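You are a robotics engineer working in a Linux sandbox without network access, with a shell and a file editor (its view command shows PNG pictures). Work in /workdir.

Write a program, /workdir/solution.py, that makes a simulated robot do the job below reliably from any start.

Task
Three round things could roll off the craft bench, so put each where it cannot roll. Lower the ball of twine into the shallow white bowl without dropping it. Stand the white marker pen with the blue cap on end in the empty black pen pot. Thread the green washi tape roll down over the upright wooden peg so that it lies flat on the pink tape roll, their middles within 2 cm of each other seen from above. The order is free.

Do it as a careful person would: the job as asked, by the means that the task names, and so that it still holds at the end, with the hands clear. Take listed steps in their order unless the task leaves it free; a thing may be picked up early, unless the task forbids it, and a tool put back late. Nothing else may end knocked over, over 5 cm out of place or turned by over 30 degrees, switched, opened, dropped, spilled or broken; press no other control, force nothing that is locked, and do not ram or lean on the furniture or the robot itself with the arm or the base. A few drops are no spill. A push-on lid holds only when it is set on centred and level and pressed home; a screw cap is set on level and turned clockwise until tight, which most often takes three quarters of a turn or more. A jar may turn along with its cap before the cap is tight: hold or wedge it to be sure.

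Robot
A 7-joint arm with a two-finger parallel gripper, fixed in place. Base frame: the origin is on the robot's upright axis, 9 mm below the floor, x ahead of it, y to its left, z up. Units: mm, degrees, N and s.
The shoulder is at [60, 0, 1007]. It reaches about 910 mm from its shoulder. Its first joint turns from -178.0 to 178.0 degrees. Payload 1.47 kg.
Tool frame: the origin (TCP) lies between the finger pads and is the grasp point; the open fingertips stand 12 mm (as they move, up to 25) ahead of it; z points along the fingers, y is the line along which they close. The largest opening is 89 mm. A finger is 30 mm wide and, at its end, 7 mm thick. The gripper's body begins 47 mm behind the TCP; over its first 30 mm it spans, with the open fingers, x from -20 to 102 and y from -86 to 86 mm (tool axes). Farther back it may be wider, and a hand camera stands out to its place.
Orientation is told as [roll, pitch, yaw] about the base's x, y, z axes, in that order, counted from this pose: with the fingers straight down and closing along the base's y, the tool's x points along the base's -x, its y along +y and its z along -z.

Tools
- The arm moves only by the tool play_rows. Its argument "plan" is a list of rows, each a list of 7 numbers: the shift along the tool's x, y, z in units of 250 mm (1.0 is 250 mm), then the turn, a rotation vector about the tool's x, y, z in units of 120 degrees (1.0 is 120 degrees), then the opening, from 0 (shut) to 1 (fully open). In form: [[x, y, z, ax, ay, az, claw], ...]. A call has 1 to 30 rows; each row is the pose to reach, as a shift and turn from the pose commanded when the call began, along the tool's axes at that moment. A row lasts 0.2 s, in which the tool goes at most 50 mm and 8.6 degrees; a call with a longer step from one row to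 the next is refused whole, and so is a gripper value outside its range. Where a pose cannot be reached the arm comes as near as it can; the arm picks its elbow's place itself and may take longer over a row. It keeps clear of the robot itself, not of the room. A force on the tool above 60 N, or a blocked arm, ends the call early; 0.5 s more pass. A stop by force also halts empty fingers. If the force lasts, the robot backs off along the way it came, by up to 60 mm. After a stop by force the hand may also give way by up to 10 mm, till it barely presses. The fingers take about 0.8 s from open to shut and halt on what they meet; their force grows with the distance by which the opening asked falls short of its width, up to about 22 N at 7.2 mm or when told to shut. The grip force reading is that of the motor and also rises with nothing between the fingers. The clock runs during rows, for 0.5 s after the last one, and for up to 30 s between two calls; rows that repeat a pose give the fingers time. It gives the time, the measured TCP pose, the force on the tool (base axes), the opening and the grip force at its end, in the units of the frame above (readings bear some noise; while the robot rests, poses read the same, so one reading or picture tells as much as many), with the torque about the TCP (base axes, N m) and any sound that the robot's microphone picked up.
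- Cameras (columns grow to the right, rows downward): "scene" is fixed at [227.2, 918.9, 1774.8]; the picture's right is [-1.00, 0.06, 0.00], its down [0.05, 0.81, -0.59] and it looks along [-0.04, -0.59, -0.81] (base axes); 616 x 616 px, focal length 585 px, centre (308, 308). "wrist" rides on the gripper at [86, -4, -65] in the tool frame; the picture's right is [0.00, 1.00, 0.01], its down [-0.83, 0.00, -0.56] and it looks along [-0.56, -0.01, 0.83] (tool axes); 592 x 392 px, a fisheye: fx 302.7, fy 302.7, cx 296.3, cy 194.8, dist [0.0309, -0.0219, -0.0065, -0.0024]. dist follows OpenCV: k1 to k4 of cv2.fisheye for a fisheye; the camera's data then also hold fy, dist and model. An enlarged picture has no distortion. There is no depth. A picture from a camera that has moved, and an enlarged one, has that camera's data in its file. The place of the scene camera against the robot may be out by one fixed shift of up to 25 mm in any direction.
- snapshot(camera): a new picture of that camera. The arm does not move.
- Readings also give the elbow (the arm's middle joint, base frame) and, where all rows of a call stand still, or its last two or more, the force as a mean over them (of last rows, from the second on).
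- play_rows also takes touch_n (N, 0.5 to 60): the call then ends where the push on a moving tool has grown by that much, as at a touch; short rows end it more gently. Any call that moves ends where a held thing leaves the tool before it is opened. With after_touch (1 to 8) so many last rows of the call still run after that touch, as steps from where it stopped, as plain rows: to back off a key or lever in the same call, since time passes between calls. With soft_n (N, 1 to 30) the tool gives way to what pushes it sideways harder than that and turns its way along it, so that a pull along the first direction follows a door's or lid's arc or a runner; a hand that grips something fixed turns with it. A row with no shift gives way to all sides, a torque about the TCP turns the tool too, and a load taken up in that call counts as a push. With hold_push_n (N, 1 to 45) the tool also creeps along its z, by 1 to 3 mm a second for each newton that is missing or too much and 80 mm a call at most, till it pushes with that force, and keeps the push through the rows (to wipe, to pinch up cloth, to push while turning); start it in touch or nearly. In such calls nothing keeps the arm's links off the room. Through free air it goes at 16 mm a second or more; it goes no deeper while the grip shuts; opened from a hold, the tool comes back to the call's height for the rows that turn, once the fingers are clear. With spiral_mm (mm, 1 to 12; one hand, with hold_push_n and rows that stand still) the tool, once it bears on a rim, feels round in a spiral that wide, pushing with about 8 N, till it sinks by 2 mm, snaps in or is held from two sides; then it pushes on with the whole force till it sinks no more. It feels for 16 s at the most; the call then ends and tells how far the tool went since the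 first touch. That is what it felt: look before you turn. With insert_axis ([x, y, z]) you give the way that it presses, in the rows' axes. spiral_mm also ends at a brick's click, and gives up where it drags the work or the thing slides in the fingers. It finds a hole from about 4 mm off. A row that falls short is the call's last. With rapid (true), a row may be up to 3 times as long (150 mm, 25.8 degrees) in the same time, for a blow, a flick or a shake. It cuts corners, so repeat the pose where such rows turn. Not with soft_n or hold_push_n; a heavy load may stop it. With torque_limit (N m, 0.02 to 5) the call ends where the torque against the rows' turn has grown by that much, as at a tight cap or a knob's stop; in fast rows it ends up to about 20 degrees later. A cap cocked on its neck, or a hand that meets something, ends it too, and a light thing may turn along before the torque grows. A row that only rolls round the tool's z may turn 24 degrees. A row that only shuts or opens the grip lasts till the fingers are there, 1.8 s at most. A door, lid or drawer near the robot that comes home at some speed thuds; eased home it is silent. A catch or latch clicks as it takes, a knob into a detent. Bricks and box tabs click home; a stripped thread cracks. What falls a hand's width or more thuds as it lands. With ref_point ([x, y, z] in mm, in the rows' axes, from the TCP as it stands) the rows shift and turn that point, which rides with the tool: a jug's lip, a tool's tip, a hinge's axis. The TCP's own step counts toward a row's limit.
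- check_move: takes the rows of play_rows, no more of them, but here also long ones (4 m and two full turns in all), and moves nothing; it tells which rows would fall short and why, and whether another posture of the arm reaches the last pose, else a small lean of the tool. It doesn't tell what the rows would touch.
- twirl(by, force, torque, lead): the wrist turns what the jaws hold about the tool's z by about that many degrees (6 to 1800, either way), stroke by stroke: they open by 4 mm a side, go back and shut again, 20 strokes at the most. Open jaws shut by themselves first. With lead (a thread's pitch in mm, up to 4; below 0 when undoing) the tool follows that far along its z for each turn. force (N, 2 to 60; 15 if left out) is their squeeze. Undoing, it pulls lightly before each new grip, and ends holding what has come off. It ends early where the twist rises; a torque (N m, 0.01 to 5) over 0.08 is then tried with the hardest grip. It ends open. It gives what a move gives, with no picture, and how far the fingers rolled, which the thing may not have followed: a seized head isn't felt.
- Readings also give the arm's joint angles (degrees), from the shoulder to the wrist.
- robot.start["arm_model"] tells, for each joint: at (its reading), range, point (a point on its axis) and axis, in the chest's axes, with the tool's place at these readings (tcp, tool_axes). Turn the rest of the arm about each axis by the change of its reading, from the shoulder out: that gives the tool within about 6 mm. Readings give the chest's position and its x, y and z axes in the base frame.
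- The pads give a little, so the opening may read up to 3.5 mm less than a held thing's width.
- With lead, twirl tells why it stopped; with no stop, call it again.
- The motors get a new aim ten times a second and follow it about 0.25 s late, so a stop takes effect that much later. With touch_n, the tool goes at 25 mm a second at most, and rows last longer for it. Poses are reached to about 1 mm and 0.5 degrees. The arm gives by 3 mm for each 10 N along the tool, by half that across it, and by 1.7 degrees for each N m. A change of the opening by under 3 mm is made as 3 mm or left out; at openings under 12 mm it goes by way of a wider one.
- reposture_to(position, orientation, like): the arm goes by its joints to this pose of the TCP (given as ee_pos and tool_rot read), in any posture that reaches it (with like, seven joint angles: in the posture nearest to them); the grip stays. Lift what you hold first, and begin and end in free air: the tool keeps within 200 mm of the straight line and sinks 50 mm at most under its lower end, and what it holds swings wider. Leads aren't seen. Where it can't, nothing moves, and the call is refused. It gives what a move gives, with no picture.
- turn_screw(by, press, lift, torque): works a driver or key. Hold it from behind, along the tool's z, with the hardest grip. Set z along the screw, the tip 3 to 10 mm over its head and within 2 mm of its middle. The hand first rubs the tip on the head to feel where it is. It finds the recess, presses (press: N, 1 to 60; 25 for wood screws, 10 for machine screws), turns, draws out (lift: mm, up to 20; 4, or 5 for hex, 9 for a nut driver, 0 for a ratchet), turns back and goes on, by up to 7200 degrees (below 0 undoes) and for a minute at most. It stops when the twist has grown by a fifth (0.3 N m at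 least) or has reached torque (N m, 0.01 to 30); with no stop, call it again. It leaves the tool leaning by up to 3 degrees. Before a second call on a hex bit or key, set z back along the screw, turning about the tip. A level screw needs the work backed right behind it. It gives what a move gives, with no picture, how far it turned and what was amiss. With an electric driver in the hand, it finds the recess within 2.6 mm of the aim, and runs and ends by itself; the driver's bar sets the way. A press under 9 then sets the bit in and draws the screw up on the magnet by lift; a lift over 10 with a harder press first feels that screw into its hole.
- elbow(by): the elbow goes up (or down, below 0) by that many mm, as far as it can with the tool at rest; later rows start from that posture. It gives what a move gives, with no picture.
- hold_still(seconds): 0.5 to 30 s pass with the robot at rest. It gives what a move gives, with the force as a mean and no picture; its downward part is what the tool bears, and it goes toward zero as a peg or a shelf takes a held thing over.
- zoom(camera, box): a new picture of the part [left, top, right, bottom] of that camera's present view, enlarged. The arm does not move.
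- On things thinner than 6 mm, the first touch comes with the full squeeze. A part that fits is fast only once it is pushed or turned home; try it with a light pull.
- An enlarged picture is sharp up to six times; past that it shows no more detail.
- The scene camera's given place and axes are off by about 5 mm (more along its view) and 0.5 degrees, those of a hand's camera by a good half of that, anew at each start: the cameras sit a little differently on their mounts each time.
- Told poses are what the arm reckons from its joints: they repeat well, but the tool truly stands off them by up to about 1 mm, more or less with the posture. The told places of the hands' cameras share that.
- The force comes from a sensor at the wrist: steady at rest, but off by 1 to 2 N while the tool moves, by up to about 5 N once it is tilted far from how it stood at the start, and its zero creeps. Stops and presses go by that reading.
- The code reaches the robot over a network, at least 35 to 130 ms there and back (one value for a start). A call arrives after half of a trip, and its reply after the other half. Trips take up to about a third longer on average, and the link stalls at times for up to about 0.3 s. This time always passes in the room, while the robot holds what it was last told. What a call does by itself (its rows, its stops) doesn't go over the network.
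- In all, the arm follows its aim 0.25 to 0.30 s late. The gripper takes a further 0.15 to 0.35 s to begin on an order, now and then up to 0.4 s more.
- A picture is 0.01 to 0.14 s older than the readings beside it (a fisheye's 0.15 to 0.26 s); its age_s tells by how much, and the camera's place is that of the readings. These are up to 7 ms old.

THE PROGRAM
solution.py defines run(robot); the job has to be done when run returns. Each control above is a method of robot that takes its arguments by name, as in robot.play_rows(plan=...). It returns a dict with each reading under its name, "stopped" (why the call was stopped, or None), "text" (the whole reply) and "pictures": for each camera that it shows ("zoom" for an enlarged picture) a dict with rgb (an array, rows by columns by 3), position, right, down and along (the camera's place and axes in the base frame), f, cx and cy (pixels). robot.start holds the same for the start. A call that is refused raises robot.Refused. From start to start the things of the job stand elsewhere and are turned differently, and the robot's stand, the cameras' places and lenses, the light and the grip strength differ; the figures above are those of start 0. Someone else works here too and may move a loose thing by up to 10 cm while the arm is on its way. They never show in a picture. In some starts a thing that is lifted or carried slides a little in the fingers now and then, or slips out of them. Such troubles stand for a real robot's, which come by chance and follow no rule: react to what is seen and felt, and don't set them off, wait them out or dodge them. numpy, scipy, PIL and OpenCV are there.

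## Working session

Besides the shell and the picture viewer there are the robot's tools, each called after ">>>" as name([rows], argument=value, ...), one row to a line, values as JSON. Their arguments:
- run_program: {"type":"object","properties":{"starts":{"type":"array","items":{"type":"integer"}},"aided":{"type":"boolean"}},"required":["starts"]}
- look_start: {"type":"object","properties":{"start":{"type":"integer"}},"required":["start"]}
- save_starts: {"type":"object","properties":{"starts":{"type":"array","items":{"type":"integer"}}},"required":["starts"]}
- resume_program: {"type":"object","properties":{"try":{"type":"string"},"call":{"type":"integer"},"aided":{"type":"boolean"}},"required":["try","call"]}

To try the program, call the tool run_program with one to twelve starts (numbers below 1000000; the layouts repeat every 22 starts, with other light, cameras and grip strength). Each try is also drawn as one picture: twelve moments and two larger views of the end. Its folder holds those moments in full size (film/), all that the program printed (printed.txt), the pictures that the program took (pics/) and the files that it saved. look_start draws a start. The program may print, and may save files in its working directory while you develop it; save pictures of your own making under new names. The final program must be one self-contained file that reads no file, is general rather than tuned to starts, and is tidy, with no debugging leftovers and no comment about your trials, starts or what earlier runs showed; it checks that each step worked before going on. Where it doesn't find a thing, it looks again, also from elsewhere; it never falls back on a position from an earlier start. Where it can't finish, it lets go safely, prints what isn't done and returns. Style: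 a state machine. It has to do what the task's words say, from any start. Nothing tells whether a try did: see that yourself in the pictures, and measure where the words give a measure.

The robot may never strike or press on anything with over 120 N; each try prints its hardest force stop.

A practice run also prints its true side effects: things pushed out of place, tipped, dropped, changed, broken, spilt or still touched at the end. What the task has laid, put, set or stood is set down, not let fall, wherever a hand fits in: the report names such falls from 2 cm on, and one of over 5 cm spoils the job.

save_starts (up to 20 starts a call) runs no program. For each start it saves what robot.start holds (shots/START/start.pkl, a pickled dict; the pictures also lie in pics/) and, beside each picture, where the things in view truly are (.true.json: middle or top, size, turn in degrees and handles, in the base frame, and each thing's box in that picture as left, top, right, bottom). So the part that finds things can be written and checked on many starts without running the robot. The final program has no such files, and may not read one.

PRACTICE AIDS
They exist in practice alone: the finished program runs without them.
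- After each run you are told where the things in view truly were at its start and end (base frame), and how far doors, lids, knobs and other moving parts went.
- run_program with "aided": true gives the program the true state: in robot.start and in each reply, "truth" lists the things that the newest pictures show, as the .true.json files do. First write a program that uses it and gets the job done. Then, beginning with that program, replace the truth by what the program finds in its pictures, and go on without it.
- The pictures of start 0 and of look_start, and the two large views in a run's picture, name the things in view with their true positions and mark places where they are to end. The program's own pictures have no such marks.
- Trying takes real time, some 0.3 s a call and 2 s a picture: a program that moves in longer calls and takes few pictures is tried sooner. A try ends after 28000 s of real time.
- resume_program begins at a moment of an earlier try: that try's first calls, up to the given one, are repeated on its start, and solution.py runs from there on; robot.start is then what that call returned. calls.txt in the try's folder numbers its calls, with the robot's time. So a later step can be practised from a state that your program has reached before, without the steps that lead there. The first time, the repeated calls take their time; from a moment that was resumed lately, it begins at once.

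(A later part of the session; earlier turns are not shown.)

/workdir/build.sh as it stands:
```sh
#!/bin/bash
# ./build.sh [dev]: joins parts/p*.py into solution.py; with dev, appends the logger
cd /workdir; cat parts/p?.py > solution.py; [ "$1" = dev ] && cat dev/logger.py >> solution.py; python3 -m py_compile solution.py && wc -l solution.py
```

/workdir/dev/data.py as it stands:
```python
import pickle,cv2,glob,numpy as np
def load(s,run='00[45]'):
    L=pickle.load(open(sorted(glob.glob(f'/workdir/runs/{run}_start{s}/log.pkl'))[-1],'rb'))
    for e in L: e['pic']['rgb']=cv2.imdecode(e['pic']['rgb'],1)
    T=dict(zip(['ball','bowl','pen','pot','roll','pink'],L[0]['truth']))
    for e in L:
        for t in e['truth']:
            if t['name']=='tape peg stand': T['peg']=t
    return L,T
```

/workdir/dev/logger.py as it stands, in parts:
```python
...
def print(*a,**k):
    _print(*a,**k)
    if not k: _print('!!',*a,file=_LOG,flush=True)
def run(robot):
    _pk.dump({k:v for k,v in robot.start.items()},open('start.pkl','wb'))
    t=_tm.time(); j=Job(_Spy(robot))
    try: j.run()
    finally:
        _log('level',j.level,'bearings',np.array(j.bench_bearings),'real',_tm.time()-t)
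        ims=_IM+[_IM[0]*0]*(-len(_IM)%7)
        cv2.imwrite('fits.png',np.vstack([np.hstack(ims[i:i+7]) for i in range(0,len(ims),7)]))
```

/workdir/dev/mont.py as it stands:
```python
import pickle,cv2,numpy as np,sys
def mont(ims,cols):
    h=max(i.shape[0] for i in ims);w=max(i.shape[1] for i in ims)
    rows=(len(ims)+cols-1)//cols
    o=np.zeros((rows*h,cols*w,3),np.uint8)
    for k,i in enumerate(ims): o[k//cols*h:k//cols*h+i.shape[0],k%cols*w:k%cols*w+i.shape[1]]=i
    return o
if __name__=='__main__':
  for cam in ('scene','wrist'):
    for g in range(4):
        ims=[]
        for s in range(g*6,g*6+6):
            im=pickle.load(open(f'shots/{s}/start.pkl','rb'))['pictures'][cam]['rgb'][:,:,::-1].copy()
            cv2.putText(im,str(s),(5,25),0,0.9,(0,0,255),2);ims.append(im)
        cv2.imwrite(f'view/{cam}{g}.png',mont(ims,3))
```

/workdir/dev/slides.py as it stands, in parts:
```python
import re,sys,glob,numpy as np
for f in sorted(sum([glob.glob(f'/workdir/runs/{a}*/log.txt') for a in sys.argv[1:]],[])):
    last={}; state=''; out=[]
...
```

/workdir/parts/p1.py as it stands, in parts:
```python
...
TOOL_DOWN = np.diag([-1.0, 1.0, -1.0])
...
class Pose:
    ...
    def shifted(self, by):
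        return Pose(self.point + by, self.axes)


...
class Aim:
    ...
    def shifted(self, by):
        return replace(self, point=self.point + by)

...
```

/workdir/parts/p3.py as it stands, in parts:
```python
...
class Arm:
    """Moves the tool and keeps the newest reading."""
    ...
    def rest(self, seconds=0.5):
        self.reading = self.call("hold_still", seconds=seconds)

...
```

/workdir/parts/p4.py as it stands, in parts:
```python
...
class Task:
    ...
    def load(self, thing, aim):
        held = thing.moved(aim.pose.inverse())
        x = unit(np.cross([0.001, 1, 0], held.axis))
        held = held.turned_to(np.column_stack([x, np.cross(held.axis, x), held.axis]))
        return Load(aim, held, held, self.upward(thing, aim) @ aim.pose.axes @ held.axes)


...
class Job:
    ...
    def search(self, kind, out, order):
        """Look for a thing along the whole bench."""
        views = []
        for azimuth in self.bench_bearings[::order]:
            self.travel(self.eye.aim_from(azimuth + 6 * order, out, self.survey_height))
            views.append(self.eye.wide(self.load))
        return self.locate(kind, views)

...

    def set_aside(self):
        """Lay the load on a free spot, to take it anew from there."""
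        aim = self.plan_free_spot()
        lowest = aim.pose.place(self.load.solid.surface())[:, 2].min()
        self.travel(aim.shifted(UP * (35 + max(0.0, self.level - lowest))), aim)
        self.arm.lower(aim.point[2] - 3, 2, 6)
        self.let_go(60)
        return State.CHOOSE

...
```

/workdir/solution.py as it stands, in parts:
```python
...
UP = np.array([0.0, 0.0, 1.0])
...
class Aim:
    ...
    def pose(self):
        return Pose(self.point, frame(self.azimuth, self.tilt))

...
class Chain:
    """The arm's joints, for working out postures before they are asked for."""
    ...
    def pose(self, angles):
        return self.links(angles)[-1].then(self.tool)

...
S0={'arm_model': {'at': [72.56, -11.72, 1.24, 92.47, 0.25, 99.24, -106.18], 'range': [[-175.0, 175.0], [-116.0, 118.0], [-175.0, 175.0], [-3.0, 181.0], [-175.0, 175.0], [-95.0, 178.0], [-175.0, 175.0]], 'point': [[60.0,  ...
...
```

```bash
cd /workdir && ./build.sh && cat > dev/ref.py <<'E'
import sys,re,pickle,glob; sys.path.insert(0,'/workdir')
from solution import *
from scipy.spatial.transform import Slerp
np.set_printoptions(precision=0,suppress=True,linewidth=250)
def feat(ch,q,b):
    ps=[ch.pose(a) for a in np.linspace(q,b,21)]
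    R=Rotation.from_matrix([p.axes for p in ps]); S=Slerp([0,1],R[[0,20]])(np.linspace(0,1,21))
    A=lambda u,v:np.degrees(np.arccos(np.clip(np.sum(u*v,-1),-1,1)))
    M,N=R.as_matrix(),S.as_matrix()
    path=np.array([p.point for p in ps]); d=path[-1]-path[0]; t=np.clip((path-path[0])@d/(d@d+1e-9),0,1)
    tz=A(M[:,:,2],-UP)
    return 'rot %3.0f dev %3.0f up %3.0f z %3.0f | tz %3.0f %3.0f max %3.0f min %3.0f| up0 end %3.0f max %3.0f| len %3.0f off %3.0f sag %2.0f top %3.0f dq %3.0f'%(np.degrees((R[0].inv()*R[20]).magnitude()),np.degrees((R.inv()*S).magnitude().max()),A(M[:,2],N[:,2]).max(),A(M[:,:,2],N[:,:,2]).max(),tz[0],tz[-1],tz.max(),tz.min(),A(M[-1,2],M[0,2]),A(M[:,2],M[0,2]).max(),np.linalg.norm(d),np.linalg.norm(path-path[0]-t[:,None]*d,axis=1).max(),min(path[0,2],path[-1,2])-path[:,2].min(),path[:,2].max()-max(path[0,2],path[-1,2]),np.abs(q-b).max())
out=[]
for f in sorted(sum([glob.glob(f'/workdir/runs/{a}*/log.txt') for a in sys.argv[1:]],[])):
    ch=Chain(pickle.load(open(f.replace('log.txt','start.pkl'),'rb'))); q=None; state='';t0=0
    for l in open(f):
        if l.startswith('=='): state=' '.join(l.split()[1:3])
        m=re.search(r' q \[([^\]]*)\]',l); r=re.search(r'like=\[([^\]]*)\]',l); t=re.search(r' t(\d+) ',l)
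        if (r or m and 'repo' in l) and state.split()[0] in('carry','set_aside'):
            b=np.array((r or m).group(1).split(),float)
            if np.abs(q-b).max()>30: out.append(' '.join(['REF' if r else 'ok ',state.split()[1][:4],feat(ch,q,b),'j6 %d %d'%(q[5],b[5]),str(int(t.group(1))-t0) if t else '']))
        if m: q=np.array(m.group(1).split(),float); t0=int(t.group(1))
print('\n'.join(sorted(out)))
Q=np.array([93.6,9,6,99.1,26,20,-63.8]); D=np.array([111.4,12.2,0,111.5,81.8,-33.1,-63.9])
for t in (.8,.6): print(t,'    ',feat(ch,Q,Q+t*(D-Q)))
E
python3 dev/ref.py 011 012
```

```text
1420 solution.py
REF gree rot  14 dev   5 up   3 z   5 | tz  47  43 max  47 min  43| up0 end  14 max  14| len 297 off  33 sag  0 top   0 dq  52 j6 -17 26 
REF gree rot  40 dev  14 up  14 z  14 | tz  47  46 max  56 min  46| up0 end  28 max  28| len 349 off  71 sag  0 top   1 dq  92 j6 -22 16 
REF gree rot  51 dev  20 up  20 z  20 | tz  47  47 max  60 min  47| up0 end  40 max  40| len 447 off  92 sag  0 top   0 dq  98 j6 -22 33 
REF gree rot  56 dev  36 up  27 z  36 | tz  47  46 max  47 min  24| up0 end   1 max  27| len 219 off  88 sag  0 top   0 dq 147 j6 -20 55 
REF gree rot  70 dev  20 up  17 z  19 | tz  47  46 max  47 min  30| up0 end   1 max  17| len 206 off  11 sag  0 top   0 dq  96 j6 -17 55 
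REF gree rot  85 dev  24 up  20 z  22 | tz  47  46 max  47 min  26| up0 end   1 max  21| len 222 off  19 sag  2 top   0 dq 100 j6 -17 75 
REF gree rot 115 dev  14 up  14 z  14 | tz  47  46 max  60 min  46| up0 end   1 max  13| len 178 off 122 sag  0 top  12 dq 109 j6 -22 87 
REF mark rot  36 dev  21 up  13 z  21 | tz  56  66 max  73 min  56| up0 end  30 max  30| len 174 off 100 sag  0 top  14 dq 128 j6 19 -33 
REF mark rot  41 dev  27 up  24 z  26 | tz  65  66 max  86 min  65| up0 end  41 max  41| len 181 off 120 sag  0 top  74 dq 151 j6 0 -51 
REF mark rot  48 dev  17 up  12 z  17 | tz  56  66 max  72 min  56| up0 end  43 max  43| len 105 off  82 sag  0 top  37 dq 139 j6 7 -33 
REF mark rot  58 dev   8 up   7 z   8 | tz  55  66 max  69 min  55| up0 end  30 max  30| len 124 off  13 sag  0 top   3 dq  56 j6 19 -33 
REF mark rot  62 dev  12 up  12 z  12 | tz  43  66 max  66 min  41| up0 end  27 max  27| len  92 off  36 sag 23 top   0 dq  93 j6 30 61 
REF mark rot  65 dev   7 up   7 z   7 | tz  56  66 max  71 min  56| up0 end  42 max  42| len  48 off  42 sag  0 top  39 dq  67 j6 7 -33 
REF mark rot  72 dev   9 up   9 z   8 | tz  65  66 max  76 min  65| up0 end  41 max  41| len 115 off  22 sag  0 top  16 dq  69 j6 0 -52 
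REF mark rot 109 dev   9 up   9 z   8 | tz  23  66 max  66 min  18| up0 end  89 max  89| len 271 off  62 sag  0 top   0 dq  81 j6 68 -13 
REF mark rot 124 dev   8 up   8 z   8 | tz  24  66 max  66 min  22| up0 end  90 max  90| len 264 off  58 sag  0 top   0 dq  75 j6 49 -14 
ok  ball rot  30 dev   0 up   0 z   0 | tz   5   3 max   5 min   3| up0 end   2 max   2| len 260 off  23 sag  0 top   3 dq  32 j6 58 63 2
ok  ball rot  30 dev   0 up   0 z   0 | tz   5   4 max   5 min   4| up0 end   1 max   1| len 261 off  23 sag  0 top   3 dq  31 j6 58 62 3
ok  ball rot  41 dev   0 up   0 z   0 | tz   5   4 max   5 min   4| up0 end   2 max   2| len  85 off   2 sag  0 top   0 dq  36 j6 39 49 2
ok  ball rot  44 dev   0 up   0 z   0 | tz  17  18 max  18 min  17| up0 end   1 max   1| len 466 off  57 sag  0 top   0 dq  45 j6 31 51 3
ok  ball rot  47 dev   0 up   0 z   0 | tz   4   4 max   4 min   4| up0 end   2 max   2| len 145 off   6 sag  0 top   0 dq  35 j6 53 66 3
ok  ball rot  49 dev   0 up   0 z   0 | tz   4   3 max   4 min   3| up0 end   1 max   1| len 159 off  10 sag  0 top   3 dq  41 j6 61 58 2
ok  ball rot  49 dev   0 up   0 z   0 | tz  18  17 max  18 min  17| up0 end   1 max   1| len 515 off  62 sag  0 top   0 dq  48 j6 34 51 2
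ok  ball rot  69 dev   0 up   0 z   0 | tz   4   4 max   4 min   4| up0 end   2 max   2| len 139 off   4 sag  0 top   0 dq  61 j6 52 61 3
ok  gree rot   1 dev   1 up   1 z   1 | tz  47  47 max  47 min  47| up0 end   0 max   1| len  36 off   6 sag  0 top   0 dq  32 j6 -22 -23 2
ok  gree rot   1 dev   1 up   1 z   1 | tz  47  47 max  47 min  47| up0 end   1 max   1| len  36 off   6 sag  0 top   0 dq  34 j6 -22 -22 2
ok  gree rot   2 dev   2 up   2 z   2 | tz  47  47 max  48 min  47| up0 end   0 max   1| len  78 off  14 sag  0 top   0 dq  55 j6 -26 -22 2
ok  gree rot   2 dev   3 up   3 z   2 | tz  46  46 max  46 min  46| up0 end   1 max   2| len 220 off  26 sag  0 top   0 dq  39 j6 -26 -12 2
ok  gree rot   2 dev   3 up   3 z   3 | tz  46  47 max  48 min  46| up0 end   1 max   3| len 175 off  23 sag  0 top   0 dq  53 j6 -7 -23 3
ok  gree rot   5 dev  21 up  19 z  21 | tz  47  47 max  47 min  30| up0 end   0 max  19| len 178 off  57 sag 14 top   0 dq 147 j6 -10 28 4
ok  gree rot  38 dev   3 up   3 z   3 | tz  47  46 max  47 min  46| up0 end   1 max   3| len 233 off  23 sag  0 top   0 dq  33 j6 -38 -14 2
ok  mark rot  40 dev   9 up   5 z   9 | tz  64  43 max  64 min  43| up0 end  32 max  32| len 132 off  20 sag  0 top   0 dq  91 j6 -4 28 3
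ok  mark rot  40 dev  13 up  11 z  13 | tz  44   5 max  44 min   5| up0 end  39 max  39| len 199 off  29 sag  0 top   0 dq  59 j6 6 57 2
ok  mark rot  41 dev   9 up   5 z   9 | tz  65  43 max  65 min  43| up0 end  32 max  32| len 124 off  23 sag  0 top   0 dq  91 j6 0 30 2
ok  mark rot  52 dev   1 up   1 z   1 | tz  29  66 max  66 min  29| up0 end  42 max  42| len 221 off  21 sag  0 top   0 dq  54 j6 18 -36 2
ok  mark rot  56 dev   2 up   2 z   1 | tz  38  66 max  66 min  38| up0 end  52 max  52| len 132 off  24 sag  0 top   0 dq  47 j6 41 -6 2
ok  mark rot  56 dev   4 up   4 z   4 | tz  24  38 max  38 min  22| up0 end  53 max  53| len 237 off  23 sag  0 top   0 dq  47 j6 88 41 2
ok  mark rot  58 dev   1 up   0 z   0 | tz  22  29 max  29 min  10| up0 end  50 max  50| len 175 off  21 sag  0 top   0 dq  56 j6 74 18 2
ok  mark rot  70 dev   4 up   3 z   4 | tz  24  44 max  44 min  23| up0 end  56 max  56| len 220 off  29 sag  0 top   0 dq  55 j6 62 7 2
ok  mark rot  70 dev   5 up   4 z   4 | tz  24  44 max  44 min  23| up0 end  56 max  56| len 220 off  29 sag  0 top   0 dq  55 j6 62 7 2
ok  mark rot  70 dev   9 up   7 z   8 | tz  23  60 max  60 min  23| up0 end  68 max  68| len 328 off  42 sag  0 top   0 dq  72 j6 62 -10 3
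ok  mark rot  70 dev   9 up   7 z   8 | tz  60  23 max  60 min  23| up0 end  68 max  68| len 322 off  41 sag  0 top   0 dq  72 j6 -10 62 2
ok  mark rot  74 dev  14 up  14 z  11 | tz   5  65 max  65 min   4| up0 end  63 max  63| len  51 off  28 sag 19 top   0 dq  58 j6 57 108 2
ok  mark rot  75 dev   5 up   2 z   3 | tz  56  23 max  56 min  14| up0 end  75 max  75| len 344 off  55 sag  0 top   0 dq  54 j6 19 73 2
ok  mark rot  76 dev   6 up   2 z   3 | tz  24  55 max  55 min  13| up0 end  75 max  75| len 344 off  56 sag  0 top   0 dq  55 j6 74 19 2
ok  mark rot  77 dev   4 up   2 z   3 | tz  24  56 max  56 min  19| up0 end  73 max  73| len 314 off  47 sag  0 top   0 dq  61 j6 49 7 2
ok  mark rot  77 dev   4 up   2 z   3 | tz  56  24 max  56 min  19| up0 end  72 max  72| len 318 off  46 sag  0 top   0 dq  59 j6 7 48 2
ok  mark rot  77 dev   5 up   2 z   3 | tz  23  56 max  56 min  13| up0 end  76 max  76| len 356 off  57 sag  0 top   0 dq  54 j6 73 19 2
ok  mark rot  77 dev   5 up   2 z   3 | tz  56  24 max  56 min  14| up0 end  76 max  76| len 352 off  56 sag  0 top   0 dq  54 j6 19 73 2
ok  mark rot  83 dev   6 up   4 z   5 | tz  44  23 max  44 min  11| up0 end  65 max  65| len 163 off  60 sag  4 top   0 dq  58 j6 -3 55 2
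ok  mark rot  85 dev   5 up   4 z   4 | tz  24  64 max  64 min  21| up0 end  80 max  80| len 381 off  48 sag  0 top   0 dq  60 j6 44 -4 3
ok  mark rot  85 dev   6 up   3 z   4 | tz  24  65 max  65 min  20| up0 end  81 max  81| len 365 off  53 sag  0 top   0 dq  61 j6 53 0 2
ok  mark rot  85 dev   6 up   4 z   5 | tz  23  44 max  44 min  10| up0 end  66 max  66| len 165 off  62 sag  3 top   0 dq  58 j6 55 -3 2
ok  mark rot  88 dev  11 up   5 z   9 | tz  14  64 max  64 min  14| up0 end  71 max  71| len 303 off  49 sag  0 top   0 dq  73 j6 80 7 2
ok  mark rot  99 dev  12 up  12 z  12 | tz  43  24 max  43 min  24| up0 end  65 max  65| len 399 off  35 sag  0 top   0 dq 105 j6 28 44 3
ok  mark rot 101 dev   7 up   5 z   4 | tz  25  65 max  65 min   9| up0 end  90 max  90| len 247 off  45 sag  1 top   0 dq 100 j6 49 61 3
ok  mark rot 127 dev  27 up  23 z  27 | tz  23  67 max  67 min  23| up0 end  89 max  89| len 271 off  42 sag  0 top   0 dq 168 j6 69 40 4
ok  mark rot 128 dev  28 up  24 z  28 | tz  24  67 max  67 min  24| up0 end  91 max  91| len 284 off  42 sag  0 top   0 dq 168 j6 69 40 4
0.8      rot  48 dev   5 up   4 z   5 | tz  54  69 max  69 min  54| up0 end  29 max  29| len  73 off  11 sag  0 top   4 dq  45
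0.6      rot  36 dev   3 up   2 z   3 | tz  54  69 max  69 min  54| up0 end  25 max  25| len  33 off  10 sag  0 top   4 dq  33
```

```bash
cd /workdir && cat parts/p1.py parts/p2.py parts/p3.py > solution.py && python3 - <<'E'
import pickle
s=pickle.load(open('/workdir/runs/012_start6/start.pkl','rb'))
open('/workdir/solution.py','a').write("\nS0=%r\n"%{k:s[k] for k in('arm_model','chest position','chest axes')})
print(s['arm_model']['range'])
E
cat >> solution.py <<'E'
np.set_printoptions(precision=0,suppress=True,linewidth=250)
def run(robot):
    robot.start.update({k:v for k,v in S0.items() if k not in robot.start})
    arm=Arm(robot); arm.asked_opening=0
    def go(p,q,name):
        q0=arm.angles; t=arm.reading['time_s']
        e=Rotation.from_matrix(p.axes @ TOOL_DOWN).as_euler("xyz", degrees=True)
        try:
            arm.reading=robot.reposture_to(position=p.point.tolist(),orientation=e.tolist(),**({} if q is None else dict(like=list(map(float,q)))))
            if name: print('ok ',name,(arm.angles-q0).astype(int).tolist(),'%.1f'%(arm.reading['time_s']-t))
            return True
        except robot.Refused as r:
            print('REF',name or 'back'); return False
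    go(arm.pose.shifted(UP*60),arm.angles,''); arm.rest()
    P=arm.pose; Q=arm.angles; print(Q)
    for d in ([0,0,100],[0,-50,0],[0,-70,0],[0,40,0],[60,0,0],[-100,0,0],[45,-42,0],[45,-55,0],[55,-60,0],[55,-60,-50],[55,-60,50],[-55,-60,50],[55,30,0]):
        q=Q+np.array([0,0,0,0]+d)
        if go(arm.chain.pose(q),q,str(d)) or go(arm.chain.pose(q),None,'  free'): go(P,Q,'')
    D=np.array([111.4,12.2,0,111.5,81.8,-33.1,-63.9])
    go(arm.chain.pose(D),None,'D free')
    print(arm.reading['text'][:300])
E
```

```text
[[-175.0, 175.0], [-116.0, 118.0], [-175.0, 175.0], [-3.0, 181.0], [-175.0, 175.0], [-95.0, 178.0], [-175.0, 175.0]]
```

>>> resume_program(try="012_start6", call=147, aided=true)

```text
start 6: the program ran to its end; ended at 275 s after 34 calls; force stops 0; side effects: marker blue is still touched; picture: runs/015_start6/film.png
truly, at the start (base frame, mm): ball of twine middle [476.0, 325.0, 865.0], turned -36.0 degrees; bead dish middle [525.0, 204.0, 849.0], turned 164.0 degrees; marker pen middle [236.0, 555.0, 841.0], turned -17.0 degrees; pen pot middle [57.0, 743.0, 884.0], turned -91.0 degrees; washi tape roll middle [408.0, 510.0, 839.0], turned -160.0 degrees; washi tape roll middle [324.0, 607.0, 851.0], turned -2.0 degrees; tape peg stand middle [321.0, 612.0, 892.0], turned -27.0 degrees
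truly, at the end (base frame, mm): ball of twine middle [522.0, 202.0, 872.0], turned -57.0 degrees; bead dish middle [524.0, 203.0, 849.0], turned 164.0 degrees; marker pen middle [30.0, 645.0, 1030.0], turned -114.0 degrees; pen pot middle [57.0, 743.0, 884.0], turned -91.0 degrees; washi tape roll middle [322.0, 611.0, 867.0], turned -148.0 degrees; washi tape roll middle [324.0, 608.0, 851.0], turned -2.0 degrees; tape peg stand middle [321.0, 612.0, 892.0], turned -27.0 degrees; blue ink pad lid middle [230.0, 898.0, 868.0], turned to -0.0 degrees (shut 0.0, open 178.0); blue ink pad middle [232.0, 894.0, 860.0], turned 30.0 degrees; red ink pad lid middle [230.0, 893.0, 848.0], turned to -0.0 degrees (shut 0.0, open 178.0); red ink pad middle [230.0, 893.0, 838.0], turned 32.0 degrees
truly, parts that move: blue ink pad lid turns from 0 (shut) to 178 (open) degrees: -0 at the start, -0 to -0 on the way, -0 at the end; red ink pad lid turns from 0 (shut) to 178 (open) degrees: -0 at the start, -0 to -0 on the way, -0 at the end
[ 94.   9.   5.  90.  20.  29. -57.]
ok  [0, 0, 100] [2, 0, -2, 0, 1, 0, 99] 2.7
ok  [0, -50, 0] [6, 0, -7, 0, 0, -49, 0] 2.5
ok  [0, -70, 0] [2, 0, -2, 0, 2, -69, -1] 2.1
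ok  [0, 40, 0] [3, 0, -3, 0, 1, 40, 0] 1.6
ok  [60, 0, 0] [-1, 0, 2, 0, 60, 0, 0] 2.0
ok  [-100, 0, 0] [3, 0, -3, 0, -99, 0, 0] 2.7
REF [45, -42, 0]
ok    free [8, -1, -11, 4, 27, -42, 18] 1.9
REF [45, -55, 0]
ok    free [-43, -5, 25, -2, -131, -21, 174] 4.3
REF [55, -60, 0]
ok    free [4, -9, -24, 4, -124, -17, 178] 4.4
REF [55, -60, -50]
ok    free [-31, -9, 11, 3, -125, -17, 129] 3.6
REF [55, -60, 50]
ok    free [5, -9, -25, 4, -124, -17, 228] 5.3
ok  [-55, -60, 50] [1, 0, -1, 0, -53, -59, 47] 2.0
ok  [55, 30, 0] [-1, 0, 2, 0, 56, 29, -1] 1.9
ok  D free [-11, -7, 5, 26, -119, -12, 164] 4.0
time_s: 274.7
ee_pos: [26.3, 624.7, 1088.9]
tool_rot: [-0.5, 66.2, -105.2]
force: [0.3, 0.4, -0.2]
ft_torque: [-0.01, 0.03, 0.03]
opening: 18.0
finger_force: 21.0
joint angles: [80.2, 1.0, 12.5, 116.6, -99.9, 16.3, 107.5]
elbow: [58.1, 58.0, 1299.1]
chest position: [-0.2, -0.0, 1006.9]
chest axes: [
```

```bash
cd /workdir && ./build.sh && python3 - <<'E'
import sys; sys.argv=['x','012_start6']
src=open('dev/ref.py').read().split("print('\\n'.join")[0]
exec(src)
Q=np.array([94.,9,5,90,20,29,-57]); u=ch.pose(np.array([83.,30,3,89,-26,68,-64])).axes[2]
for d,r in zip(([0,0,100],[0,-50,0],[0,-70,0],[0,40,0],[60,0,0],[-100,0,0],[45,-42,0],[45,-55,0],[55,-60,0],[55,-60,-50],[55,-60,50],[-55,-60,50],[55,30,0]),'oooooorrrrroo'):
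    b=Q+np.array([0,0,0,0]+d); own=np.array([np.degrees(np.arccos(ch.pose(a).axes[2]@u)) for a in np.linspace(Q,b,21)])
    print(r,feat(ch,Q,b),own[[0,-1]],own.max().round())
for d in ([8, -1, -11, 4, 27, -42, 18],[-43, -5, 25, -2, -131, -21, 174],[4, -9, -24, 4, -124, -17, 178],[5, -9, -25, 4, -124, -17, 228]): print('f',feat(ch,Q,Q+d))
E
```

```text
1420 solution.py
o rot 100 dev   0 up   0 z   0 | tz  54  54 max  54 min  54| up0 end  77 max  77| len   0 off   0 sag  0 top   0 dq 100 [74. 66.] 77.0
o rot  50 dev   0 up   0 z   0 | tz  54 101 max 101 min  54| up0 end  47 max  47| len 218 off  24 sag  0 top   0 dq  50 [ 74. 118.] 118.0
o rot  70 dev   0 up   0 z   0 | tz  54 119 max 119 min  54| up0 end  65 max  65| len 296 off  47 sag  0 top   0 dq  70 [ 74. 136.] 136.0
o rot  40 dev   0 up   0 z   0 | tz  54  23 max  54 min  23| up0 end  37 max  37| len 177 off  16 sag  0 top   0 dq  40 [74. 46.] 74.0
o rot  60 dev   0 up   0 z   0 | tz  54  78 max  78 min  54| up0 end  59 max  59| len  53 off   7 sag  0 top   0 dq  60 [74. 98.] 98.0
o rot 100 dev   0 up   0 z   0 | tz  54  77 max  77 min  52| up0 end  98 max  98| len  81 off  19 sag  3 top   0 dq 100 [74. 59.] 74.0
r rot  61 dev   4 up   3 z   4 | tz  54  87 max  87 min  54| up0 end  48 max  48| len 174 off  39 sag  0 top   0 dq  45 [ 74. 109.] 109.0
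r rot  70 dev   6 up   4 z   6 | tz  54  92 max  92 min  54| up0 end  52 max  52| len 227 off  53 sag  0 top   1 dq  55 [ 74. 115.] 115.0
r rot  80 dev   8 up   6 z   8 | tz  54  89 max  90 min  54| up0 end  57 max  57| len 241 off  67 sag  0 top  12 dq  60 [ 74. 112.] 113.0
r rot  54 dev  14 up  10 z  14 | tz  54  89 max  90 min  54| up0 end  35 max  36| len 241 off  67 sag  0 top  12 dq  60 [ 74. 108.] 108.0
r rot 120 dev   1 up   1 z   1 | tz  54  89 max  90 min  54| up0 end  96 max  96| len 241 off  67 sag  0 top  12 dq  60 [ 74. 100.] 107.0
o rot  54 dev  14 up   3 z  14 | tz  54 107 max 107 min  54| up0 end  53 max  53| len 241 off  67 sag  0 top   0 dq  60 [ 74. 122.] 122.0
o rot  62 dev   4 up   3 z   3 | tz  54  73 max  73 min  52| up0 end  60 max  60| len 160 off  32 sag 24 top   0 dq  55 [74. 93.] 93.0
f rot  60 dev   1 up   0 z   1 | tz  54  87 max  87 min  54| up0 end  48 max  48| len 180 off  26 sag  0 top   0 dq  42
f rot  71 dev  18 up   7 z  18 | tz  54  91 max  91 min  54| up0 end  52 max  52| len 236 off  20 sag  0 top   2 dq 174
f rot  81 dev  19 up   9 z  19 | tz  54  89 max  89 min  54| up0 end  56 max  56| len 251 off  20 sag  0 top   0 dq 178
f rot 121 dev  25 up  14 z  25 | tz  54  89 max  89 min  54| up0 end  96 max  96| len 251 off  20 sag  0 top   0 dq 228
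```

```bash
cd /workdir && grep -h "holder_shows [0-9]\|share" runs/011*/log.txt | grep -v white | sort | uniq -c | sort -k2 | awk '{printf "%s %s %s x%s; ", $2,$3,$4,$1}'; echo; grep -n -B8 "doesn't show under" runs/011_start13/log.txt | cut -c1-200; cat dev/lib.py | head -40; cp runs/011_start13/fits.png view/a.png
```

```text
holder_shows 0.34  x1; holder_shows 0.40  x2; holder_shows 0.41  x1; holder_shows 0.51  x1; holder_shows 0.83  x1; holder_shows 0.86  x1; holder_shows 0.97  x1; holder_shows 0.98  x2; holder_shows 0.99  x3; holder_shows 1.00  x4; share black 0.97 x1; share black 0.99 x2; share black 1.00 x2; share pink 0.34 x1; share pink 0.40 x2; share pink 0.41 x1; share pink 0.51 x1; share pink 0.83 x1; share tan 0.90 x1; share tan 0.91 x7; share tan 0.92 x8; share tan 0.97 x3; share tan 0.98 x1; share tan 1.00 x2; 
200-    fit look_again wooden peg c[434.8 538.1 785.7] ax[  0   0 100] r8.6 l115.4 s0.88 d [ 0.   0.3 -0. ] tool [ -4.8  -0.7 154. ]
201-== set_down green tape roll
202-119   play 8 t170 [430.2 532.3 886. ] F [ 0.2 -0.6  0.7] op 41.6 q [ 56  24  -1 123  -3 -14   3]   roll[435 538 864   0]tool[-10.7   0.6  20.6]
203-120   zoom 
204-    fit look_at_load green tape roll c[433.6 537.  864.8] ax[  0   0 100] r20.7 l14.1 s0.99 d [0.1 0.4 0.7] tool [-10.4   0.1  19.5]
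205-    fit look_at_load green tape roll c[433.9 537.5 864.5] ax[  0   0 100] r20.7 l14.1 s1.00 d [ 0.1  0.5 -0.5] tool [-10.3  -0.   20. ]
206-    share pink 0.34
207-    holder_shows 0.34
208:!! SET_DOWN: the wooden peg doesn't show under the green tape roll
import sys,glob; sys.path.insert(0,'/workdir/dev')
from data import load
from mont import mont
exec(''.join(open(f).read() for f in sorted(glob.glob('/workdir/parts/p*.py'))))
np.set_printoptions(precision=2,suppress=True,linewidth=200)
def mk(e,mount=None,cover=True):
    p,R=e['pose']; v=View(e['pic'],Pose(p,R)); v.label=e['label']
    if mount is not None: remount([v],Pose(*mount))
    if cover:
        for part in jaw_parts(e['opening'])+[corners((-24,24),(-52,52),(-47,-80))]: v.cover(p+part@R.T)
    return v
def draw(v,solids,crop=None):
    im=np.ascontiguousarray(v.rgb[:,:,::-1]).copy()
    for s in solids:
        for sh in [o.shape for o in s.kind.outlines]:
            h=cv2.convexHull((v.project(s.place(sh))*16).astype(np.int32)); cv2.polylines(im,[h],True,(0,0,255),1,cv2.LINE_AA,4)
    if crop:
        c=v.project(solids[0].centre); im=cv2.getRectSubPix(im,(crop,crop),(float(round(c[0]))+.5,float(round(c[1]))+.5))
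    return im
_load=load
def load(s):
    L,T=_load(s)
    for e in L:
        c=e['pic']; t,Rm=e['mount']; R=np.column_stack([c['right'],c['down'],c['along']])@Rm.T; e['pose']=(c['position']-R@t,R)
    return L,T
import json,pickle,os
from PIL import Image
def pic(f):
    d=json.load(open(f[:-4]+'.json')); d['rgb']=np.array(Image.open(f).convert('RGB')); return d
def told(run):
    s=int(run.split('start')[1].split('_')[0])
    f=f'/workdir/runs/{run}/start.pkl'
    st=pickle.load(open(f if os.path.exists(f) else f'/workdir/shots/{s}/start.pkl','rb'))
    return tool_pose(st).inverse().then(camera_pose(st['pictures']['wrist']))
def zooms(run,sel,opening=89):
    m=told(run); out=[]
    fs=sorted(glob.glob(f'/workdir/runs/{run}/pics/*zoom.png'),key=lambda f:int(os.path.basename(f).split('_')[0]))
    for f in (fs[sel] if isinstance(sel,slice) else [fs[i] for i in sel]):
        p=pic(f); v=View(p,camera_pose(p).then(m.inverse())); v.name=os.path.basename(f)
        for part in jaw_parts(opening)+[PALM]: v.cover(v.tool.place(part))
```

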